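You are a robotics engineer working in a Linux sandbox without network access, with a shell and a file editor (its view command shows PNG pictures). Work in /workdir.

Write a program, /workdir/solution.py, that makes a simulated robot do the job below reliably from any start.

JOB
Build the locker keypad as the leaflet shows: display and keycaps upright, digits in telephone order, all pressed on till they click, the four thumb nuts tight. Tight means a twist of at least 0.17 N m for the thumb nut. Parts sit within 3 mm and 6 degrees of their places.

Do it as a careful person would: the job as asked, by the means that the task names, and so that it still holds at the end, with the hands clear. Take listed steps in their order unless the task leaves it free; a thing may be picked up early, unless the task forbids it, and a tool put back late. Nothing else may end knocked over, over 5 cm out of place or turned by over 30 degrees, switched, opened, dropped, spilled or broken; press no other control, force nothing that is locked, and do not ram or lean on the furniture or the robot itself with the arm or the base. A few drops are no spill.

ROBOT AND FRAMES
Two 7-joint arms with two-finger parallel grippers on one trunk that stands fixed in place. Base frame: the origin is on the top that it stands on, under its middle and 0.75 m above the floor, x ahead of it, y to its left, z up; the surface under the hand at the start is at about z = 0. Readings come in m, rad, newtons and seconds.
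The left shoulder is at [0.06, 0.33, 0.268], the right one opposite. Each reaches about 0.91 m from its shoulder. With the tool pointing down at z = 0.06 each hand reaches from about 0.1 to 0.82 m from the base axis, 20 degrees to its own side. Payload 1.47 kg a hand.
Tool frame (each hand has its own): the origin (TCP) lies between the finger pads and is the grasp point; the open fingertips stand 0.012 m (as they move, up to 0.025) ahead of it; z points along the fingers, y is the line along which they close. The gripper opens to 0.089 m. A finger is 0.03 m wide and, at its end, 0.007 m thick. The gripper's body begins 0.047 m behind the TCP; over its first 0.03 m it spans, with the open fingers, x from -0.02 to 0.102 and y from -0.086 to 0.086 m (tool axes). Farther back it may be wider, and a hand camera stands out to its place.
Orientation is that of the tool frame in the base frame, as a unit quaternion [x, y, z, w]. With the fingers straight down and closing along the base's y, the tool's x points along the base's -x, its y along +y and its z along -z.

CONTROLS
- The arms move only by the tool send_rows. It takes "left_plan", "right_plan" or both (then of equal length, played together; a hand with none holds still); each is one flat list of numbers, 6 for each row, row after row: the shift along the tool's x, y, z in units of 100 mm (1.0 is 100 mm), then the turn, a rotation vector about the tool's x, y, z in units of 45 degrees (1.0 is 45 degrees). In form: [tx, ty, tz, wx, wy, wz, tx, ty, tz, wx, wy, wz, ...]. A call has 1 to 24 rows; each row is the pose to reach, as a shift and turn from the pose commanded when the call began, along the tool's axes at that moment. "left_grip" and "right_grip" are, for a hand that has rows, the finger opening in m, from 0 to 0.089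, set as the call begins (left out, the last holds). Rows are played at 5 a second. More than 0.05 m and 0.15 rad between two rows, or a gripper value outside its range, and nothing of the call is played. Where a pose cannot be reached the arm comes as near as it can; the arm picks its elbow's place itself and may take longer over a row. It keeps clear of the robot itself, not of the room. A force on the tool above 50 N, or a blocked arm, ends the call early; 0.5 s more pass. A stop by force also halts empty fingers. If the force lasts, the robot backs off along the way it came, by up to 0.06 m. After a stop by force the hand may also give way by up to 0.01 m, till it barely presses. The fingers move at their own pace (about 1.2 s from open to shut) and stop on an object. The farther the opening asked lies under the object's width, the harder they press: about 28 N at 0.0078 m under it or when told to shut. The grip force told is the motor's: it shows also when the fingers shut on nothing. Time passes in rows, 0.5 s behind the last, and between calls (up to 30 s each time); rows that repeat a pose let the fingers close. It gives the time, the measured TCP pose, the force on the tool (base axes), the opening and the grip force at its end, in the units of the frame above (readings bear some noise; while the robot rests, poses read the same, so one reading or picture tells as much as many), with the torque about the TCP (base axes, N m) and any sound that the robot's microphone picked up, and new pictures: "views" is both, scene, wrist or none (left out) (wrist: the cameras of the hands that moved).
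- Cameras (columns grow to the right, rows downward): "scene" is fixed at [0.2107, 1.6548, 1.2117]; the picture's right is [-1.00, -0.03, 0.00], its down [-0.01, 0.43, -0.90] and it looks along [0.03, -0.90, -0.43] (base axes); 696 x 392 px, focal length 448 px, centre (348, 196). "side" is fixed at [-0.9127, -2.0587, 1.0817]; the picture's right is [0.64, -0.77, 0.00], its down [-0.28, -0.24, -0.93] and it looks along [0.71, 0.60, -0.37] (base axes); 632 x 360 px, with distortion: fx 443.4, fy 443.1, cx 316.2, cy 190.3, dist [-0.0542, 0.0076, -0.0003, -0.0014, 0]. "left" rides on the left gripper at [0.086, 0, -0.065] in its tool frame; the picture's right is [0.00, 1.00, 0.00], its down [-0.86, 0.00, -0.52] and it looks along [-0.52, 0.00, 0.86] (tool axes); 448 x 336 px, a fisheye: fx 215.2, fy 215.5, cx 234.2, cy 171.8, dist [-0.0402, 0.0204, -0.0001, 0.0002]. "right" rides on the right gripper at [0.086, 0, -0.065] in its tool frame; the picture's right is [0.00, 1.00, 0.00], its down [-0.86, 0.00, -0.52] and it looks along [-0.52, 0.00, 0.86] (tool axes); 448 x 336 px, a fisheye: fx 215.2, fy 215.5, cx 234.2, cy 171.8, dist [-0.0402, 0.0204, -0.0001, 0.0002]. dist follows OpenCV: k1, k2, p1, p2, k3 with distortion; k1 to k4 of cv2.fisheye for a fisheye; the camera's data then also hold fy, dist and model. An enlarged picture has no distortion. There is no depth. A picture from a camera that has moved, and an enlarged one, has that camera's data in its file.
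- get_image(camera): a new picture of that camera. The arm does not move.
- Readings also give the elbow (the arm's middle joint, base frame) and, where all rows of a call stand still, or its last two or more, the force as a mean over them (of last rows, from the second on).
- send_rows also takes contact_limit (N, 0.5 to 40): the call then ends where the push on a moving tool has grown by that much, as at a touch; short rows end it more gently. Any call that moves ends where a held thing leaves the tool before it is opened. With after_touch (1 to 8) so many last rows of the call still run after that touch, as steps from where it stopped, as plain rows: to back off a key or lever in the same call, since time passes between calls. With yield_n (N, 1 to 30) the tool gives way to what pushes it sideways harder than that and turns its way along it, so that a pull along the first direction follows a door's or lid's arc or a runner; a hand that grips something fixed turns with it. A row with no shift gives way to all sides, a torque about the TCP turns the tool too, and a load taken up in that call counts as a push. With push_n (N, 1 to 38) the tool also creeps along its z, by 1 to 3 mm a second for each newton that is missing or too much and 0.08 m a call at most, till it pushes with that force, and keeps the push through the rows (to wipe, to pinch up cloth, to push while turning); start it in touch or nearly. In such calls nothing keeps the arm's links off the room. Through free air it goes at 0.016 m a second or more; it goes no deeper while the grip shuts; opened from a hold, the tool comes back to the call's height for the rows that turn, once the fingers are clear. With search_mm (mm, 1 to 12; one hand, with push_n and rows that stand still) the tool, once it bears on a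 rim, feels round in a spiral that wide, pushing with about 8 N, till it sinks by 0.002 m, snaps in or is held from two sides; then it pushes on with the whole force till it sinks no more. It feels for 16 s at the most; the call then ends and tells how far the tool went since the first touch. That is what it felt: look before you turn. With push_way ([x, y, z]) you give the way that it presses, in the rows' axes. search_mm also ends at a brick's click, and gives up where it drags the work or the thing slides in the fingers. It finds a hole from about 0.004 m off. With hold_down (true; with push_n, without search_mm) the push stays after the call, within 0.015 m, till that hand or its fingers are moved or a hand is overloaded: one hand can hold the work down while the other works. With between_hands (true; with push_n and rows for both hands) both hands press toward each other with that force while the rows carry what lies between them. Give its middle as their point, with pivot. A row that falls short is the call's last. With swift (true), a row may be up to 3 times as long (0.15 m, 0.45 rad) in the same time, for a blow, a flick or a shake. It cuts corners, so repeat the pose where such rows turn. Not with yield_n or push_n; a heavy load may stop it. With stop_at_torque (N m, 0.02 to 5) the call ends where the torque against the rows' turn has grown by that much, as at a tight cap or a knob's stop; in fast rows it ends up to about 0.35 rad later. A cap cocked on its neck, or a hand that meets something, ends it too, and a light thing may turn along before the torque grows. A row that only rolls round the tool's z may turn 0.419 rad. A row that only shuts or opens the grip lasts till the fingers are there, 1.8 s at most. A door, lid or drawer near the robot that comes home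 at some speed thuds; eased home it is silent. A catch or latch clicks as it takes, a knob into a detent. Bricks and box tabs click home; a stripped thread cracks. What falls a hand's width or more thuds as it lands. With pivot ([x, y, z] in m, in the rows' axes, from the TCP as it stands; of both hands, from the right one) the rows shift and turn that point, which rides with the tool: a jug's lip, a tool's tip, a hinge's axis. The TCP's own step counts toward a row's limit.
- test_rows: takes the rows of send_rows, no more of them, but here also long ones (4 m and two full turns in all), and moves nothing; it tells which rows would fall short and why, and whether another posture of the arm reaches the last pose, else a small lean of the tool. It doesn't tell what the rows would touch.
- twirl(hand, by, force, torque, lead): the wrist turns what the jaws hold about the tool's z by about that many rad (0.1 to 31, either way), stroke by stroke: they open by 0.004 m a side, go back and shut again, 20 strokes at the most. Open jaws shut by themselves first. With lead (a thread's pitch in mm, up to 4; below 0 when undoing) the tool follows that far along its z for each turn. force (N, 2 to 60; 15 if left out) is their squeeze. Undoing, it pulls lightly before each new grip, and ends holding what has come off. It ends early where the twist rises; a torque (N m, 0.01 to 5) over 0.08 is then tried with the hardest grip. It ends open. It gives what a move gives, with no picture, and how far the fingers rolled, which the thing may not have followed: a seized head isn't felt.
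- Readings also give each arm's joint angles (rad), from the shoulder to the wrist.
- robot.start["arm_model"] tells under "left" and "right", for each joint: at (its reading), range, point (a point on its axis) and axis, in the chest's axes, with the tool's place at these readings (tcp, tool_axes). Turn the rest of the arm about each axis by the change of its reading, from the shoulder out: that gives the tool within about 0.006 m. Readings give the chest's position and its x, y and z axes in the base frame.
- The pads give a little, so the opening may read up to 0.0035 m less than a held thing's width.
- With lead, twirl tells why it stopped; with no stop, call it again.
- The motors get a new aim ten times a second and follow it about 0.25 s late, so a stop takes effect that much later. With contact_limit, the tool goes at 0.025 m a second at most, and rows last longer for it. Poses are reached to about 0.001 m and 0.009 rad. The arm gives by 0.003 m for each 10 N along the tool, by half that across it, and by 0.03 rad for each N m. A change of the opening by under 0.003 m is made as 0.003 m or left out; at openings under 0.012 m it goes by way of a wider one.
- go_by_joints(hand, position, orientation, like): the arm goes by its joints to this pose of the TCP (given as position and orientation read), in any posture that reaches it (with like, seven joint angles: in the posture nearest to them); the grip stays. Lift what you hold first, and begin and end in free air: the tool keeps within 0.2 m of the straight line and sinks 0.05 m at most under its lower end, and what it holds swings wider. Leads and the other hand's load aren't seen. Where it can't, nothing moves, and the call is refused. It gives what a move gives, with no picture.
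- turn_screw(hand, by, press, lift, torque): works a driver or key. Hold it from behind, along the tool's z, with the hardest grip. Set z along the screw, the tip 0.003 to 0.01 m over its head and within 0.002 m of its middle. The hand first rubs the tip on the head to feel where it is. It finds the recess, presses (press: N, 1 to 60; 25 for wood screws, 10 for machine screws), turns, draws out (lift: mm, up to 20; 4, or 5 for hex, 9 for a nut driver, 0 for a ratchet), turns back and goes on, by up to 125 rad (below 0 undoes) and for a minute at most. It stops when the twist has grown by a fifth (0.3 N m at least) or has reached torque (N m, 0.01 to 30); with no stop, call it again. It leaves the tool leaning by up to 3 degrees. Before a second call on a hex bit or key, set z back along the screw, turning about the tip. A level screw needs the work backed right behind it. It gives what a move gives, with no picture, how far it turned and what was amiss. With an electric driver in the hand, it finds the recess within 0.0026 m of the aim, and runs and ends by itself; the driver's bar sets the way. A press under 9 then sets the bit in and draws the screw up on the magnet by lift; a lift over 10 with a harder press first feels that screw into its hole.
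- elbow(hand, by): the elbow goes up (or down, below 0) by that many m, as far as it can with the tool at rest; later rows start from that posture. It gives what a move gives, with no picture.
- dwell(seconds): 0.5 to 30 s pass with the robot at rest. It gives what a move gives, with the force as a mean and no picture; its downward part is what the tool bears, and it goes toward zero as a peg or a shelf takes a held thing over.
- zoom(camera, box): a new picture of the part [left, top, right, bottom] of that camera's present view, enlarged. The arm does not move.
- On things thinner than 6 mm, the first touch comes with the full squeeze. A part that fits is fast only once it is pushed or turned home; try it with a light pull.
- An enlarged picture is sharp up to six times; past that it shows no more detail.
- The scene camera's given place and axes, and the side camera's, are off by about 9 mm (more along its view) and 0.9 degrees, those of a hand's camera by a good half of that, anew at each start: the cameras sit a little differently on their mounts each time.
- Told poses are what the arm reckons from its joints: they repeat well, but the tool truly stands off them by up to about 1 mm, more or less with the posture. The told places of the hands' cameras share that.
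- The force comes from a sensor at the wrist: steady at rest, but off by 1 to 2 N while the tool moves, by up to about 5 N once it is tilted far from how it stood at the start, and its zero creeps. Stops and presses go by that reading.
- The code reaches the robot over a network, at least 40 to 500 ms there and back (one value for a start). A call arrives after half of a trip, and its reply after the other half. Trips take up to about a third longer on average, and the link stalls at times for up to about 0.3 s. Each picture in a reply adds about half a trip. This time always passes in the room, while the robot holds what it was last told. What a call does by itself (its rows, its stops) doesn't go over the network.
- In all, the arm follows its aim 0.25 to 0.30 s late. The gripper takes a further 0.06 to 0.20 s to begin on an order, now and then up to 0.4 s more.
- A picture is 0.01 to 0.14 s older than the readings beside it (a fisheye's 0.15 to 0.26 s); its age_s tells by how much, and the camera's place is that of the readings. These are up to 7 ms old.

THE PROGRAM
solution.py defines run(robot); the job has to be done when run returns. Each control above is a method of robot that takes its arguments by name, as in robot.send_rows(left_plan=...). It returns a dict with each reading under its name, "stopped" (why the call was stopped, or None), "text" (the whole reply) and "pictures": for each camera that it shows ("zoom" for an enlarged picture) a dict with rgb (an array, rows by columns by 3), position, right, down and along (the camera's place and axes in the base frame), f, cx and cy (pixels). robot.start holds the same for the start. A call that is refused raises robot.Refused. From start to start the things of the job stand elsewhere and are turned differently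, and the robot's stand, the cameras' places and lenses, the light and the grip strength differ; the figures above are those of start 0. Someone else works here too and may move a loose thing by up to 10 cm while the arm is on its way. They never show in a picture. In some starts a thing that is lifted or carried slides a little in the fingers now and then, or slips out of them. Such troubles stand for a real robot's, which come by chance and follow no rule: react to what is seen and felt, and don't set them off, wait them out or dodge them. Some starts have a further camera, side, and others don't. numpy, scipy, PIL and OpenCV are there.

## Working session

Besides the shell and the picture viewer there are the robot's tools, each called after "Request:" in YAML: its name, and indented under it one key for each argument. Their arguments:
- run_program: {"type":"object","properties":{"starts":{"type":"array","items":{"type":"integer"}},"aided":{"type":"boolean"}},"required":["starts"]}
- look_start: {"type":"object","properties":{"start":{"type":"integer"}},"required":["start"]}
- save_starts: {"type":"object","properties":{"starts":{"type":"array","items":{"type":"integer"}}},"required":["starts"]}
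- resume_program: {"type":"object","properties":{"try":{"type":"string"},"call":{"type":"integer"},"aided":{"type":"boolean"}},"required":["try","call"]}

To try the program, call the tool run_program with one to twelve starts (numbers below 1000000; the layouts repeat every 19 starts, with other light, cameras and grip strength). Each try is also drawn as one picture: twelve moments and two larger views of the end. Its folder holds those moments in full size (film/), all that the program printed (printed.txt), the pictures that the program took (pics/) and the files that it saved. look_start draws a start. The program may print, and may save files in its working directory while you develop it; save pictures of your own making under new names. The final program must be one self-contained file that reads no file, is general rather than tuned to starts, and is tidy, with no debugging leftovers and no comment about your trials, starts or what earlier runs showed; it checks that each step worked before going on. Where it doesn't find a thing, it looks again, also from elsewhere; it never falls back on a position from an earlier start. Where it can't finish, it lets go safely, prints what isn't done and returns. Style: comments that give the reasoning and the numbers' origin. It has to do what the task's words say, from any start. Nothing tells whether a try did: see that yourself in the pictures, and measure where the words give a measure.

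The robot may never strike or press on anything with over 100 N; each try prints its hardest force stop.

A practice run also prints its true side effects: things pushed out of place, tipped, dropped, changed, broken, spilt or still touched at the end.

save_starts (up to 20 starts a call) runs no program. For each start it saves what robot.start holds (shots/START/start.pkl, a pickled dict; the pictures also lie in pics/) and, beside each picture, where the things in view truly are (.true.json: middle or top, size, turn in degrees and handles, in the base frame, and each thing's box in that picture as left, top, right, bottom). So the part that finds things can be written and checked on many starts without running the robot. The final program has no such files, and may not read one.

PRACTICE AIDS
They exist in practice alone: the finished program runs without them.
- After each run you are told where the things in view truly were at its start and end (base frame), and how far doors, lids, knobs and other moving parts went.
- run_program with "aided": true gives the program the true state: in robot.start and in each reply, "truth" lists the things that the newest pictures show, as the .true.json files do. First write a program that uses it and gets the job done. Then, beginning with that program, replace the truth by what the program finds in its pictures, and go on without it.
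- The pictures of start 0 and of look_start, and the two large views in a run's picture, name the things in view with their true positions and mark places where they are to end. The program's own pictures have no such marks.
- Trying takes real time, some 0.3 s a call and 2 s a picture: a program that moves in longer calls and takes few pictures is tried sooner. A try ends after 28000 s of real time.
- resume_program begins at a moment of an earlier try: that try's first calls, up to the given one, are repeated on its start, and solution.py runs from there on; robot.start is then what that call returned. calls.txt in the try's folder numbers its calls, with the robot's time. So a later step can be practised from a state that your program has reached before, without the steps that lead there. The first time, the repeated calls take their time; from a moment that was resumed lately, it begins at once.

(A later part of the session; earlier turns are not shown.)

```bash
cd /workdir; ls; wc -l src/*.py; cat src/e_bench.py
```

```text
calL7.pkl
calR7.pkl
e1.py
e2.py
e3.py
e4.py
e5.py
ed1.py
exp.py
exp126.py
exp2.py
exp3.py
expdrop.py
expj.py
fin.py
final.py
g1.py
g2.py
g3.py
g4.py
g5.py
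glyph_avg.pkl
glyph_poses.pkl
glyphs.pkl
head.txt
lastpics.py
lg.sh
lib.py
lib0.py
locals_check.py
m.png
m1.png
m2.png
mk.sh
mont.py
nutsets.py
o0.txt
o1.txt
old
pics
replay.py
runs
s126.pkl
shots
solution.py
src
start0
sub.py
t1.py
t10.py
t11.py
t12.py
t13.py
t14.py
t15.py
t16.py
t17.py
t18.py
t19.py
t2.py
t20.py
t21.py
t22.py
t23.py
t24.py
t25.py
t26.py
t27.py
t28.py
t3.py
t30.py
t31.py
t32.py
t33.py
t34.py
t35.py
t36.py
t37.py
t38.py
t39.py
t4.py
t40.py
t41.py
t42.py
t43.py
t44.py
t45.py
t46.py
t47.py
t48.py
t49.py
t5.py
t50.py
t51.py
t52.py
t53.py
t54.py
t6.py
t60.py
t61.py
t62.py
t63.py
t64.py
t65.py
t66.py
t67.py
t68.py
t69.py
t7.py
t70.py
t71.py
t72.py
t73.py
t8.py
t9.py
tr.py
tr2.py
undef.py
v
vis.py
zo.py
   147 src/a_base.py
   179 src/b_parts.py
   193 src/c_vision.py
   126 src/c_wprints.py
   202 src/d_arm.py
   187 src/d_map.py
   345 src/e_bench.py
   305 src/f_handling.py
   328 src/g_job.py
    16 src/x_data.py
    64 src/x_dbg.py
  2092 total


# ---------------------------------------------------------------- moving among the things

@functools.cache
def hand_points(opening_mm):
    """Points on the hand, each with the room it needs: the fingers' shape is known to
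    1 mm, the rest only roughly."""
    solids = gripper(opening_mm * MM)
    skins = [(solid.skin(5 * MM), 0) if solid.high[2] > 0 else (solid.skin(16 * MM), 4 * MM) for solid in solids]
    return np.vstack([np.c_[skin, np.full(len(skin), room)] for skin, room in skins])


def clearance(poses, points, solids):
    """The least room, up to 30 mm, that points (tool frame, as in hand_points) keep from the solids."""
    places = np.vstack([pose.apply(points[:, :3]) for pose in poses])
    room = np.tile(points[:, 3], len(poses))
    low, high = places.min(0) - 0.03, places.max(0) + 0.03
    least = 0.03
    for solid in solids:
        if (solid.bounds[1] > low).all() and (solid.bounds[0] < high).all():
            near = places[:, 2] < solid.bounds[1][2] + 0.03
            least = (solid.distance(places[near]) - room[near]).min(initial=least)
    return least


class Part:
    """A part of the keypad. One that was only seen from afar is rough: its place may be 5 mm off.
    Its label tells which seat it belongs on: a cap's sign, a nut's stud, another part's name.
    A fallen one lies on or against a big part."""

    def __init__(self, shape, pose, rough=False, fallen=False):
        self.shape, self.pose, self.rough, self.fallen = shape, pose, rough, fallen
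        self.label, self.fitter, self.done = None, None, False
        self.swing, self.turned = None, 0.0  # a nut's free range of yaws, and how far it has been run down

    def solids(self):
        if not self.rough:
            return self.shape.placed(self.pose)
        half = self.shape.solids[0].high[:2] + 5 * MM if self.shape is DISPLAY else (0.018, 0.018)
        return [Box((*half, 0), (-half[0], -half[1], 0.032), flat(*self.pose.p[:2], 0, self.pose.yaw))]

    @property
    def outline(self):
        return printed(self.shape, self.label) if self.label in INK else self.shape


# Where a hand is to go, the poses that it must be able to reach from there, and its opening on the way.
Aim = collections.namedtuple("Aim", "pose then grip", defaults=((), None))


class Motion:
    """What is known to stand on the table, and the ways of the hands among it."""

    def __init__(self, robot):
        readings = dict(robot.start)
        self.left, self.right = self.arms = [Arm(robot, name, readings) for name in ("left", "right")]
        self.mat = None
        self.loose, self.fitted = [], []  # the first of the fitted is the housing itself
        # The arms' columns, and the camera pole with its foot.
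        self.own = [solid.moved(Pose(arm.shoulder * [1, 1, 0])) for arm in self.arms for solid in disc(72, (0, 330))]
        self.own += [block((-50, 50), (-50, 50), (0, 60)), block((-100, 30), (-35, 35), (0, 900))]

    def solids(self, without=None, floors=True):
        fixed = [solid.moved(self.mat) for solid in ROOM + BATTENS + FLOORS * floors] if self.mat else []
        return self.own + fixed + [solid for part in self.loose + self.fitted if part is not without for solid in part.solids()]

    def load(self, arm, opening=None):
        """Points on the hand and on what it holds."""
        points = [hand_points(round((opening or arm.opening) / MM))]
        if arm.held:
            skin = np.vstack([solid.skin(8 * MM) for solid in arm.held.shape.placed(arm.hold)])
            points.append(np.c_[skin, np.zeros(len(skin))])
        return np.vstack(points)

    @staticmethod
    def home(arm, height):
        """A place well out in front of the arm's column, where the hand can turn freely."""
        return np.array([0.44, 0.28 * arm.side, height])

    def styles(self, arm, goal, height):
        """Ways to the goal at a height: level; back from the wall; turning last; turning first;
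        turning out in the open, perhaps after a step away from the table's end."""
        start, end = (Pose((*pose.p[:2], height), pose.R) for pose in (arm.pose, goal))
        inward = [Pose((np.clip(pose.p[0], 0.3, 0.42), *pose.p[1:]), pose.R) for pose in (start, end)]
        in_the_open = [Pose(self.home(arm, height), pose.R) for pose in (start, end)]
        return [[start, *corners, end, goal] for corners in (
            [], inward, [Pose(end.p, start.R)], [Pose(start.p, end.R)],
            in_the_open, [start.shifted(-0.14 * arm.side * Y), *in_the_open])]

    def way(self, arm, aim, roundabout=False):
        """Goals that lead to the aim through free air, each style as low as it clears the things; or None."""
        points, solids = self.load(arm), self.solids()
        need = min(0.012, clearance([arm.pose, aim.pose], points, solids)) - 1.5 * MM
        height = max(arm.pose.p[2], aim.pose.p[2])
        level, *others = zip(*[self.styles(arm, aim.pose, height + lift) for lift in (0, 0.04, 0.09, 0.15)])
        for style in others if roundabout else ([[aim.pose]], level):
            goals = next((goals for goals in style if clearance(arm.route(goals, 0.015), points, solids) > need), None)
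            if goals and arm.reaches([*goals, *aim.then]):
                return goals
        return None

    def go(self, arm, goals, grip=None):
        arm.move(*goals, grip=grip, stride=0.03 if arm.held else 0.04)
        arm.raise_elbow()

    def unwind(self, arm):
        """Takes the hand out into the open and untwists the arm."""
        for R in (arm.pose.R, down(np.pi)):
            aim = Aim(Pose(self.home(arm, 0.22), R))
            goals = self.way(arm, aim) or self.way(arm, aim, roundabout=True)
            if goals:
                self.go(arm, goals)

    def reach(self, arm, aims, purpose):
        """Takes the hand to the first of the aims that it has a way to, and gives that aim's index.
        If there is none, the arm's posture may be to blame, so it is unwound for a second round."""
        for unwound, roundabout in itertools.product((False, True), repeat=2):
            if aims and unwound and not roundabout:
                log('   unwind')
                self.unwind(arm)
            for index, aim in enumerate(aims):
                goals = self.way(arm, aim, roundabout)
                if goals:
                    if index or roundabout: log('   reach', purpose, index, roundabout, len(goals))
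                    self.go(arm, goals, aim.grip)
                    return index
        raise NoWay(f"the {arm.name} arm has no way to {purpose}")

    def park(self, arm):
        """Over its own end of the mat, out of the other arm's way and out of its pictures."""
        goal = Pose(self.mat.apply((0.14, arm.side * 0.46, 0.27)), down(arm.side * 90 * DEG))
        if gap(arm.pose, goal)[0] > 0.03:
            self.reach(arm, [Aim(goal, grip=0.04)], "its resting place")

    def use(self, arm):
        self.park(self.left if arm is self.right else self.right)
        return arm

    def view(self, arm, target, half, distance=0.19, earlier=()):
        """A picture of the target from a new side, 30 degrees or more from the earlier views."""
        options, yaw = [], lean_and_yaw(arm.pose.R)[1]
        for spin, lean, (ahead, aside), far in itertools.product(
                range(0, 360, 30), (0, -15, 20, 40), ((10, -21), (10, 21), (28, 0), (-6, 0)), (1, 1.3)):
            pose = aimed(target, distance * far, down(yaw + spin * DEG, lean * DEG), ahead * DEG, aside * DEG)
            toward = unit(pose.apply(CAMERA.p) - target)
            if (toward[2] > 0.75 and arm.strain(pose) < OUT_OF_REACH
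                    and all(toward @ unit(view.camera.p - target) < 0.866 for view in earlier)):
                options.append((arm.effort(pose) + abs(lean) / 15 + 4 * far - 3 * toward[2], pose))
        points, solids = self.load(arm), self.solids()
        tall = [solid for solid in solids if solid.distance(target) > 5 * MM]
        free = (Aim(pose) for _, pose in sorted(options, key=lambda option: option[0])
                if clearance([pose], points, solids) > 0.012 and not hidden(target, pose.apply(CAMERA.p), tall))
        self.reach(arm, list(itertools.islice(free, 6)), "a good view")
        return arm.look(target, half)

    def two_views(self, arm, target, half, distance=0.19):
        first = self.view(arm, target, half, distance)
        return [first, self.view(arm, target, half, distance, [first])]


# ---------------------------------------------------------------- finding the things

# The big parts' outlines, and the heights of their origins as they are laid out.
BIG = {PLATE: ((0.3, 0.17), 0.0225), BOARD: ((0.24, 0.136), 0.014), HOUSING: ((0.3, 0.17), MAT_TOP)}


class Finding(Motion):
    """Finds the parts with the hands' cameras."""

    def __init__(self, robot):
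        super().__init__(robot)
        self.shifts = itertools.cycle((0, 0.04, -0.04))  # each new survey looks from elsewhere
        self.tried = []  # the places where parts have been gone for
        self.last_seen = {}  # by shape: where to look for a part that is not found lying in the open

    def overlook(self, arm, y):
        """Two pictures from 0.45 m above that span the table's depth at this y."""
        self.reach(arm, [Aim(aimed(np.array([0.37, y, 0.01]), distance, down(arm.side * 90 * DEG, -12 * DEG), 12 * DEG, 0), grip=0.04)
                         for distance in (0.45, 0.4)], "a view of the table")
        return [arm.look(np.array([x, y - 0.04 * (arm is self.right), 0.01]), 0.16) for x in (0.25, 0.49)]

    def survey(self):
        """Looks over the whole table and finds all parts anew."""
        shift = next(self.shifts)
        if self.mat is None:
            self.mat = find_mat(self.overlook(self.left, 0.58 + shift) + self.overlook(self.left, 0.34 + shift))
        right, left = ([view for y in stations for view in self.overlook(self.use(arm), self.mat.p[1] + y + shift)]
                       for arm, stations in ((self.right, (-0.39, -0.1)), (self.left, (0.44, 0.15))))
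        if not self.fitted:
            self.calibrate(self.left, PLATE, left)
            self.calibrate(self.right, BOARD, right)
            self.mat = find_mat(left)
        views = left + right
        chart = self.chart(views, [])
        if not self.fitted:
            self.fitted = [self.find(HOUSING, views, chart)]
            self.fitted[0].done = True
        # A part that has fallen on it may hide the keypad; it is checked again before each fitting.
        last = self.fitted[0].pose
        self.shift_keypad(find_big(self.keypad(), *BIG[HOUSING], views, chart, last if len(self.fitted) > 1 else None) or last)
        note(views, self.keypad(), self.fitted[0].pose, 'survey')
        self.loose = [self.find(shape, views, self.chart(views, self.fitted)) for shape in (BOARD, PLATE) if not self.has(shape)]
        for place, shapes in self.chart(views, self.loose + self.fitted).blobs():
            near = [view for view in views if view.inside(view.project(place), 15)]
            if near and all(solid.distance(place) > 3 * MM for part in self.loose for solid in part.solids()):
                pose, share, shape = max(((*find_small(shape, place, near), shape) for shape in shapes), key=lambda f: f[1])
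                if share > (0.5 if shape is DISPLAY else 0.3):
                    self.loose.append(Part(shape, flat(*(pose.p if shape is DISPLAY else place)[:2], 0.016, pose.yaw), True))

    def chart(self, views, parts):
        """A map that leaves out the fixed things and these parts."""
        hiding = [solid.moved(self.mat) for solid in ROOM + BATTENS] + self.own
        return Map(views, self.mat, hiding + [solid for part in parts for solid in part.solids()])

    def find(self, shape, views, chart):
        pose = find_big(shape, *BIG[shape], views, chart, self.last_seen.get(shape))
        if pose is None:
            raise Trouble(f"the {shape.name} was not found")
        return Part(shape, pose)

    def calibrate(self, arm, shape, views):
        """Calibrates the arm's camera on a big part, with five views from round about it."""
        (length, _), height = BIG[shape]
        pose = self.find(shape, views, self.chart(views, [])).pose
        self.use(arm)
        round_about = []
        for yaw, slant in ((30, 30), (90, 0), (150, 15), (215, 25), (270, 30)):
            goals = self.way(arm, Aim(aimed(pose.p, 0.28, down(arm.side * yaw * DEG, (slant - 12) * DEG), 12 * DEG, 0)))
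            if goals:
                self.go(arm, goals)
                round_about.append(arm.look(pose.p, 0.56 * length))
        calibrate(arm, shape, pose, height, round_about, views)

    def has(self, shape):
        return next((part for part in self.fitted if part.shape is shape), None)

    def keypad(self):
        """The housing with all that is fitted to it as one shape; the small parts only hide edges."""
        edges, lines, solids = [], [], []
        for part in self.fitted:
            pose = self.fitted[0].pose.inverse() @ part.pose
            solids += part.shape.placed(pose)
            if part.shape in BIG:
                points = np.c_[pose.apply(part.shape.points[:, :3]), part.shape.points[:, 3:] @ pose.R.T]
                edges.append(points[~part.shape.thin])
                lines.append(points[part.shape.thin])
        return Shape("keypad", edges, solids, lines)

    def shift_keypad(self, pose):
        """Takes the keypad to lie there. Its outline is the same after a half turn, which it cannot have made."""
        housing, last = self.fitted[0], self.fitted[0].pose
        housing.pose = flat(*pose.p[:2], MAT_TOP, last.yaw + wrap(2 * (pose.yaw - last.yaw)) / 2)
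        for part in self.fitted[1:]:
            part.pose = housing.pose @ last.inverse() @ part.pose

    def find_keypad(self, views, blockers=()):
        """Finds the keypad where it was last seen, give or take the few mm that a push drags it."""
        pose, share = locate(self.keypad(), self.fitted[0].pose, views, ON_A_SURFACE * [1, 1, 0.4, 0.25, 0.25, 0.4], blockers=blockers)
        log('keypad', ps(pose), round(share, 2)); note(views, self.keypad(), pose, 'keypad')
        if share < 0.5:
            raise Trouble("the keypad is not where it was")
        self.shift_keypad(pose)

    def search_patch(self, shape, patch):
        """The best match, and its merit, for a small part that lies on a patch of about 0.1 m square."""
        views = self.two_views(self.use(self.left if patch.p[1] > 0 else self.right), patch.p + 0.045 * Z, 0.075)
        solids = [solid for part in self.fitted + self.loose if not part.rough for solid in part.solids()]
        tops = np.vstack([solid.skin(4 * MM) for solid in solids + [block((-80, 80), (-80, 80), (0, 12)).moved(patch)]])
        tops = tops[np.linalg.norm(tops - patch.p, axis=1) < 0.15]

        def merit(pose, share):
            # It has to rest on something, and not in it as a fitted part does round its stem.
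            rests = abs(min(solid.distance(tops).min() for solid in shape.placed(pose))) < 3.5 * MM
            new = all(gap(pose, part.pose)[0] > 0.015 for part in self.loose if part.shape is shape)
            return pose, share * (rests and new and all(view.inside(view.project(pose.p), 30) for view in views))

        matches = []
        for x, y in itertools.product(np.linspace(-0.04, 0.04, 6), np.linspace(-0.048, 0.048, 7)):
            place = patch.apply((x, y, 0))
            top = tops[np.linalg.norm((tops - place)[:, :2], axis=1) < 8 * MM, 2].max()
            matches.append(merit(*find_fallen(shape, place + (top + 7 * MM) * Z, views, 400)))
        best = sorted(matches, key=lambda match: match[1])[-3:]
        note(views, shape, best[-1][0], 'search')
        return max(best + [merit(*find_fallen(shape, pose.p, views)) for pose, _ in best], key=lambda match: match[1])

    def rummage(self, shape):
        """Looks for a small part that has fallen on or against a big one, which the survey's map
        leaves out: patch by patch, beginning where it was lost. Clutter has a merit of up to 0.44."""
        lost = self.last_seen.get(shape, self.fitted[0].pose)
        patches = [flat(*big.pose.apply((x, y, 0))[:2], 0, big.pose.yaw) for big in self.fitted[:1] + self.loose if big.shape in BIG
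                   for x in (-0.135, -0.045, 0.045, 0.135) for y in (-0.055, 0.055)]
        best, most = None, 0.44
        for patch in sorted(patches, key=lambda patch: gap(patch, lost)[0]):
            with contextlib.suppress(NoWay):
                pose, merit = self.search_patch(shape, patch)
                log('rummage', ps(patch), ps(pose), round(merit, 2))
                if merit > most:
                    best, most = pose, merit
            if most > 0.52:
                break
        if best:
            self.loose.append(Part(shape, best, fallen=True))

    def tries(self, pose):
        """How often a part has been gone for at this place."""
        return sum(np.linalg.norm((pose.p - place)[:2]) < 0.02 for place in self.tried)

    def examine(self, arm, part):
        """Looks at a part from two sides or more, to know just how it lies and what it is."""
        shape, place, label = part.shape, part.pose.p, None
        if shape in BIG:
            views = self.two_views(arm, place, 0.17, 0.26)
            pose, share = locate(shape, part.pose, views, ANYHOW * [1, 1, 0.4, 0.2, 0.2, 0.4])
            log('big', ps(pose), round(share, 2)); note(views, shape, pose, 'big')
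            if share < 0.6:
                raise Trouble(f"the {shape.name} is not where it was")
            part.pose, part.label, self.last_seen[shape] = pose, shape.name, pose
            return views
        views = self.two_views(arm, place, 0.075)
        while True:
            pose, share = (find_fallen if part.fallen else find_small)(shape, place, views)
            log('examine', shape.name, ps(pose), round(share, 2), len(views))
            found = share > 0.45 and all(gap(pose, other.pose)[0] > 8 * MM for other in self.fitted if other.shape is shape)
            if found:
                pose, label = (levelled(way_up(pose, views)), None) if shape is NUT else recognise(shape, pose, views)
            # A print that faces sideways may take four views to be seen.
            if label or found and shape is NUT or len(views) > 2 + found:
                break
            try:
                views.append(self.view(arm, place, 0.075, earlier=views))
            except NoWay:
                break
        if not found:
            note(views, shape, pose, 'missed')
            raise Trouble(f"the {shape.name} is not where it was")
        part.pose, part.label, part.rough = pose, label, False
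        note(views, part.outline, pose, 'examine')
        # The neighbours' exact places tell how much room the fingers have.
        for other in self.loose:
            if other.rough and all(view.inside(view.project(other.pose.p), 50) for view in views[:2]):
                pose, share = find_small(other.shape, other.pose.p, views)
                if share > 0.5:
                    other.pose, other.rough = pose, False
        return views
```

```bash
cd /workdir; cat src/g_job.py
```

```text
# ---------------------------------------------------------------- fitting the parts

# Per part: how far above its seat it first meets something if it is off its place, how far above
# it it rests at most once it has slid on (mm), and the force that pushes it home (N). Cap and
# display click at about 12 and 18 N; a nut stands on the thread's start.
Fit = collections.namedtuple("Fit", "entry slid force")
FITS = {BOARD: Fit(14, 2.5, 0), DISPLAY: Fit(9, 3, 22), PLATE: Fit(15, 3, 0), NUT: Fit(12.5, 8, 0), CAP: Fit(7, 2.5, 17)}


class Fitting(Handling):
    """Puts parts on their seats and makes them fast."""

    def install(self, arm, part):
        """Takes a loose part to its seat and lets it go there. While the grip, or the arm, does
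        not suit the seat, the part is set down in a better way and taken anew."""
        for _ in range(7):
            views = self.examine(self.use(arm), part)
            self.assign(arm, part)
            self.pick(arm, part, views)
            if self.insert(arm):
                self.fitted.append(part)
                arm.release(GRIPS[part.shape].release * MM)
                return
            self.set_down(arm)
            arm = part.fitter
        raise Trouble(f"the {part.shape.name} could not be gripped so that it fits")

    def see_seat(self, arm):
        """Measures the seat with the camera of the hand that holds the part near it."""
        part = arm.held
        seat, held = self.seat(part).p, part.shape.placed(arm.pose @ arm.hold)
        below = np.r_[arm.pose.apply(CAMERA.p)[:2], seat[2]]
        views = [arm.look((seat + self.fitted[0].pose.p + 2 * below) / 4, 0.14)]
        if part.shape not in BIG:
            views.append(arm.look((3 * seat + below) / 4, 0.06))
        self.find_keypad(views, held)
        if part.shape in (CAP, DISPLAY):
            # The board and the plate each have a millimetre of play.
            board = self.has(BOARD)
            blockers = held + [solid for other in self.fitted if other is not board for solid in other.solids()]
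            pose, share = locate(BOARD, board.pose, views[1:], ON_A_SURFACE * [0.3, 0.3, 0.2, 0.2, 0.2, 0.1], blockers=blockers)
            log('   board', ps(board.pose.inverse() @ pose), round(share, 2))
            if share > 0.7:
                board.pose = pose

    def aim(self, arm):
        """Holds the part above its seat, a big one a little aside so that the housing shows,
        and measures both the seat and the part in the hand with the same camera."""
        part, big = arm.held, arm.held.shape in BIG
        tool, seat = self.on_seat(part, arm.hold), self.seat(part).p
        aside = unit((seat - tool.apply(CAMERA.p)) * [1, 1, 0]) * 0.05 * big
        self.reach(arm, [Aim(tool.shifted(aside + (0.05 if big else 0.036) * Z), [tool])], f"the {part.shape.name}'s seat")
        self.see_hold(arm)
        self.see_seat(arm)

    def well_held(self, arm):
        """Whether the part can be fitted as it is held. The opening reads a flat-sided part's width
        to 0.3 mm; more means that it sits askew between the pads and would go on turned."""
        shape = arm.held.shape
        askew = shape in (CAP, DISPLAY) and arm.opening > (GRIPS[shape].width + 0.55) * MM
        return not askew and self.price_of_fitting(arm, arm.held, arm.hold) < np.inf

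    def insert(self, arm):
        """Brings the held part home; gives False if it is not, or no longer, held fit for that."""
        part = arm.held
        for _ in range(3):
            if self.well_held(arm):
                self.aim(arm)
            if not self.well_held(arm):
                return False
            slid_on = self.lower(arm)
            if slid_on and self.push_home(arm):
                self.follow(arm)
                part.pose = self.on_seat(part, arm.hold) @ arm.hold
                self.check_grip(arm, part.shape)
                return True
            log('AGAIN')
            arm.play(arm.route([arm.pose.shifted(0.035 * Z)], 0.005))
            if slid_on:  # no click: it sits askew between the pads and bears on one edge
                return False
        raise Trouble(f"the {part.shape.name} would not go home")

    def off_seat(self, arm):
        return (arm.pose @ arm.hold).p - self.seat(arm.held).p

    def slid_on(self, arm):
        """Whether the held part is down on its seat, by the hand's height."""
        log('   rel', ps((self.on_seat(arm.held, arm.hold) @ arm.hold).inverse() @ arm.pose @ arm.hold), arm.read('wrist_force'), arm.snaps)
        return self.off_seat(arm)[2] < FITS[arm.held.shape].slid * MM

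    def follow(self, arm):
        """Takes the seat to be where the part has gone in: feeling for it drags the keypad by a few mm."""
        self.shift_keypad(self.fitted[0].pose.shifted(self.off_seat(arm)))

    def lower(self, arm):
        """Lowers the part onto its seat, and feels round for the seat if it stops short."""
        shape, tool = arm.held.shape, self.on_seat(arm.held, arm.hold)
        entry, arm.snaps = FITS[shape].entry, 0
        arm.move(Pose((*tool.p[:2], arm.pose.p[2]), tool.R), stride=0.015)
        if arm.feel(tool.shifted((entry + 6) * MM * Z), 6, 5 * MM)["stopped"]:
            raise Trouble(f"something is in the way of the {shape.name}")
        arm.settle(tool.shifted((entry + 4) * MM * Z))
        log('   pre', self.slid_on(arm))
        arm.feel(arm.pose.shifted(-(entry + 8) * MM * Z), 5, 1.2 * MM)
        if self.slid_on(arm):
            return True
        arm.play([arm.pose] * 3, push_n=8, search_mm=3)
        if shape is NUT or not self.slid_on(arm):
            self.see_hold(arm)  # it may have slid in the fingers
        if shape is NUT and self.slid_on(arm):
            # No click tells a nut on its stud from one that has come down beside it.
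            self.follow(arm)
            self.see_seat(arm)
            log('   beside?', self.off_seat(arm) * 1000)
            return np.linalg.norm(self.off_seat(arm)[:2]) < 2.5 * MM
        return self.slid_on(arm)

    def push_home(self, arm):
        """Presses a cap or the display down till it clicks. Sent straight down, the arm's springs
        would also push outward with 0.45 of the force, so it is sent that much toward its column."""
        force, way = FITS[arm.held.shape].force, unit(-Z - 0.45 * unit(arm.to_wrist(arm.pose)))
        for push in (force, force + 8) if force else ():
            arm.play([arm.pose] * 8, push_n=push, push_way=[float(v) for v in arm.pose.R.T @ way])
            log('   pushed', self.slid_on(arm))
            if arm.snaps:
                return True
        return not force

    def check_seat(self, part):
        """Measures how the board or the plate lies in the housing."""
        views = self.two_views(part.fitter, part.pose.p, 0.19, 0.28)
        self.find_keypad(views)
        housing = self.fitted[0]
        if part.shape is BOARD:
            housing.pose = fit(HOUSING, housing.pose, views, (4, 2, 1.5), ON_A_SURFACE, blockers=part.solids())[0]
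        part.pose, share = locate(part.shape, part.pose, views, ANYHOW * 0.4, blockers=housing.solids())
        distance, angle = gap(part.pose, self.seat(part))
        log('seated', ps(housing.pose.inverse() @ part.pose), round(share, 2)); note(views, part.shape, part.pose, 'seated')
        if share < 0.5 or distance > 3 * MM or angle > 2 * DEG:
            raise Trouble(f"the {part.shape.name} does not lie in its place")

    @staticmethod
    def roll(nut, yaw, grip, **options):
        """Sets the grip, waits three rows for the fingers, and rolls the hand to a yaw within the
        nut's free swing, by up to 23 degrees a row. Gives the angle rolled and whether it was stopped."""
        arm, middle = nut.fitter, nut.swing.mean()

        def to_go():
            return middle + wrap(lean_and_yaw(arm.pose.R)[1] - middle) - yaw

        angle = to_go()
        count = int(abs(angle) / (23 * DEG)) + 1
        rows = [float(v) for k in range(-2, count + 1) for v in (0, 0, 0, 0, 0, angle * max(k, 0) / count / (45 * DEG))]
        reply = arm.call("send_rows", **{f"{arm.name}_plan": rows, f"{arm.name}_grip": grip}, **options)
        st(arm, reply, 'roll')
        return angle - to_go(), bool(reply["stopped"])

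    def straddle(self, nut):
        """Sets the open fingers round a nut on its stud, at the beginning of a swing that the arm can follow."""
        arm = self.use(nut.fitter)
        if np.linalg.norm(arm.pose.p - nut.pose.p) > 0.04:
            self.reach(arm, [Aim(Pose(nut.pose.p + 0.06 * Z, down(nut.swing[1])), grip=0.036)], "a thumb nut")
            self.find_keypad([arm.look(self.fitted[0].pose.p / 3 + nut.pose.p * 2 / 3, 0.14)])
            arm.settle(Pose(nut.pose.p + 0.045 * Z, down(nut.swing[1])))
            if arm.feel(arm.pose.shifted(-0.025 * Z), 4, 3 * MM)["stopped"]:
                raise Trouble("a finger met something on its way to a thumb nut")
        # The fingertips end 5 mm above the plate, level with the underside of a tight nut's disc.
        place = nut.pose.p + 0.0195 * Z
        arm.settle(Pose(place, down(nut.swing[1])))
        while np.ptp(nut.swing) > 90 * DEG and not arm.reaches([Pose(place, down(yaw)) for yaw in np.linspace(*nut.swing[::-1], 4)]):
            nut.swing[0] += 30 * DEG

    def tighten(self, nut):
        """Runs the nut down in long strokes (some 38 rad for 5 mm of thread), then tightens it
        with the hardest grip to 0.25 N m, half as much again as it needs."""
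        self.straddle(nut)
        arm, (low, high) = nut.fitter, nut.swing
        for _ in range(int(70 / (high - low)) + 1):
            angle, stopped = self.roll(nut, low, 0.02, stop_at_torque=0.1)
            nut.turned += angle
            if arm.opening < 0.0215:
                break
            if stopped:
                self.roll(nut, nut.swing.mean(), 0.034)
                reply = arm.call("twirl", hand=arm.name, by=1.5, force=30, torque=0.25, lead=0.8)
                st(arm, reply, 'twirl'); log('turned', nut.turned)
                if "torque" in str(reply["stopped"]):
                    if nut.turned > 15:
                        return
                    # Tight so soon, it is cocked on the thread: it is turned back for a new start.
                    self.roll(nut, low, 0.034)
                    nut.turned += self.roll(nut, high, 0.017)[0]
            self.roll(nut, high, 0.034)
        self.fitted.remove(nut)
        raise Trouble("a thumb nut does not run down its stud")


# ---------------------------------------------------------------- the job

# The leaflet's steps after the first, which is to lay the housing down.
STEPS = [(BOARD, 1), (DISPLAY, 1), (PLATE, 1), (NUT, 4), (CAP, 12)]
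TRIES = 7  # for one part


class Job(Fitting):
    """Works through the leaflet, and begins anew from a fresh look whenever a step fails."""

    def __init__(self, robot):
        super().__init__(robot)
        self.mishaps = (Trouble, robot.Refused, ValueError, cv2.error)  # the last two: a fit without a solution
        self.stale = True  # whether the table has to be looked over

    def to_do(self):
        """The steps that are left: (shape, how many)."""
        left = [(shape, count - sum(part.done for part in self.fitted if part.shape is shape)) for shape, count in STEPS]
        return [step for step in left if step[1]]

    def choose(self, shape):
        """The next part and the arm to take it. One that has fallen on a big one is in the way and
        comes first, then those in the open. One that gave trouble comes last, and for a change to the other arm."""
        parts = [part for part in self.loose if part.shape is shape]
        if not parts:
            raise Trouble(f"no loose {shape.name} is to be seen")
        part = min(parts, key=lambda part: (self.tries(part.pose), not part.fallen, abs(part.pose.p[0] - 0.36)))
        near, far = sorted(self.arms, key=lambda arm: np.linalg.norm(part.pose.p - arm.shoulder))
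        arm = far if self.tries(part.pose) % 3 == 2 and far.strain(Pose(part.pose.p, FINGERS_DOWN)) < OUT_OF_REACH else near
        self.tried.append(part.pose.p)
        log('=====', shape.name, arm.name, ps(part.pose))
        return arm, part

    def advance(self, shape, count):
        """Gets one more of the count parts of this shape done."""
        if self.stale:
            self.recover()
            self.survey()
            if shape not in BIG and sum(part.shape is shape for part in self.loose + self.fitted if not part.done) < count:
                self.rummage(shape)
            log('survey', ps(self.mat), [(p.shape.name[0], (p.pose.p[:2] * 1000).round().tolist()) for p in self.loose + self.fitted[:1]])
            self.stale = False
        if self.fitted[-1].done:
            self.install(*self.choose(shape))
        part = self.fitted[-1]
        if shape is NUT:
            self.tighten(part)
        part.fitter.withdraw()
        if shape in BIG:
            self.check_seat(part)
        part.done = True

    def recover(self):
        """Brings the hands clear and empty, wherever a mishap has left them."""
        if self.fitted and self.fitted[-1].shape in BIG and not self.fitted[-1].done:
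            part = self.fitted.pop()
            self.last_seen[part.shape] = part.pose
        for arm in self.arms:
            if arm.held:
                arm.grip(0)
            if arm.held and arm.opening < 1.5 * MM:
                self.last_seen[arm.held.shape] = arm.pose @ arm.hold
                arm.release(0.02)
            if arm.pose.p[2] < 0.13 and not arm.held:
                arm.grip(min(arm.opening + 6 * MM, 0.088))
                arm.withdraw()
            height = HIGH if arm.held and arm.held.shape in BIG else 0.15
            if arm.pose.p[2] < height:
                arm.play(arm.route([Pose((*arm.pose.p[:2], height), arm.pose.R)], 0.012))
            arm.raise_elbow()
            if arm.held:
                self.set_down(arm)

    def build(self):
        failures = 0
        while self.to_do() and failures < TRIES:
            try:
                self.advance(*self.to_do()[0])
                failures = 0
                checkpoint(self)
            except self.mishaps as mishap:
                log("TROUBLE", mishap, __import__('traceback').format_exc() if isinstance(mishap, ValueError) else '')
                print(f"Looking anew, as {mishap}.")
                self.stale, failures = True, failures + 1

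    def inspect(self):
        """A last look at the keypad, from up to four sides against glare and the fingers. Gives the
        labels of the prints that were not seen upright on their seats."""
        def reads_right(part):
            upright, label, correlation = read_print(part.shape, part.pose, views[-1:])
            log('inspect', part.label, label, round(correlation, 2))
            return label == part.label and correlation > 0.35 and gap(upright, part.pose)[1] < 45 * DEG

        parts, views = [part for part in self.fitted if part.label in INK], []
        with contextlib.suppress(*self.mishaps):
            arm = self.use(self.left if self.fitted[0].pose.p[1] > 0 else self.right)
            while parts and len(views) < 4:
                views.append(self.view(arm, np.mean([part.pose.p for part in parts], 0), 0.15, earlier=views))
                self.find_keypad(views)
                parts = [part for part in parts if not reads_right(part)]
        return [part.label for part in parts]

    def stand_clear(self):
        """Leaves the hands empty and away from the keypad, whatever came before."""
        if self.stale:
            with contextlib.suppress(*self.mishaps):
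                self.recover()
        for arm in self.arms:
            with contextlib.suppress(*self.mishaps):
                if arm.held:
                    arm.feel(Pose((*arm.pose.p[:2], 0), arm.pose.R), 3, 4 * MM)
                    arm.release(arm.opening + 8 * MM)
                    arm.withdraw()
                if self.mat:
                    self.park(arm)


def run(robot):
    job = Job(robot)
    job.build()
    undone = [f"{count} x {shape.name}" for shape, count in job.to_do()]
    unread = [] if undone else job.inspect()
    job.stand_clear()
    if undone:
        print(f"Not fitted or not made fast: {', '.join(undone)}.")
    elif unread:
        print(f"All is fitted, but these prints were not seen upright on their seats: {', '.join(unread)}.")
    else:
        print("The keypad is built.")
```

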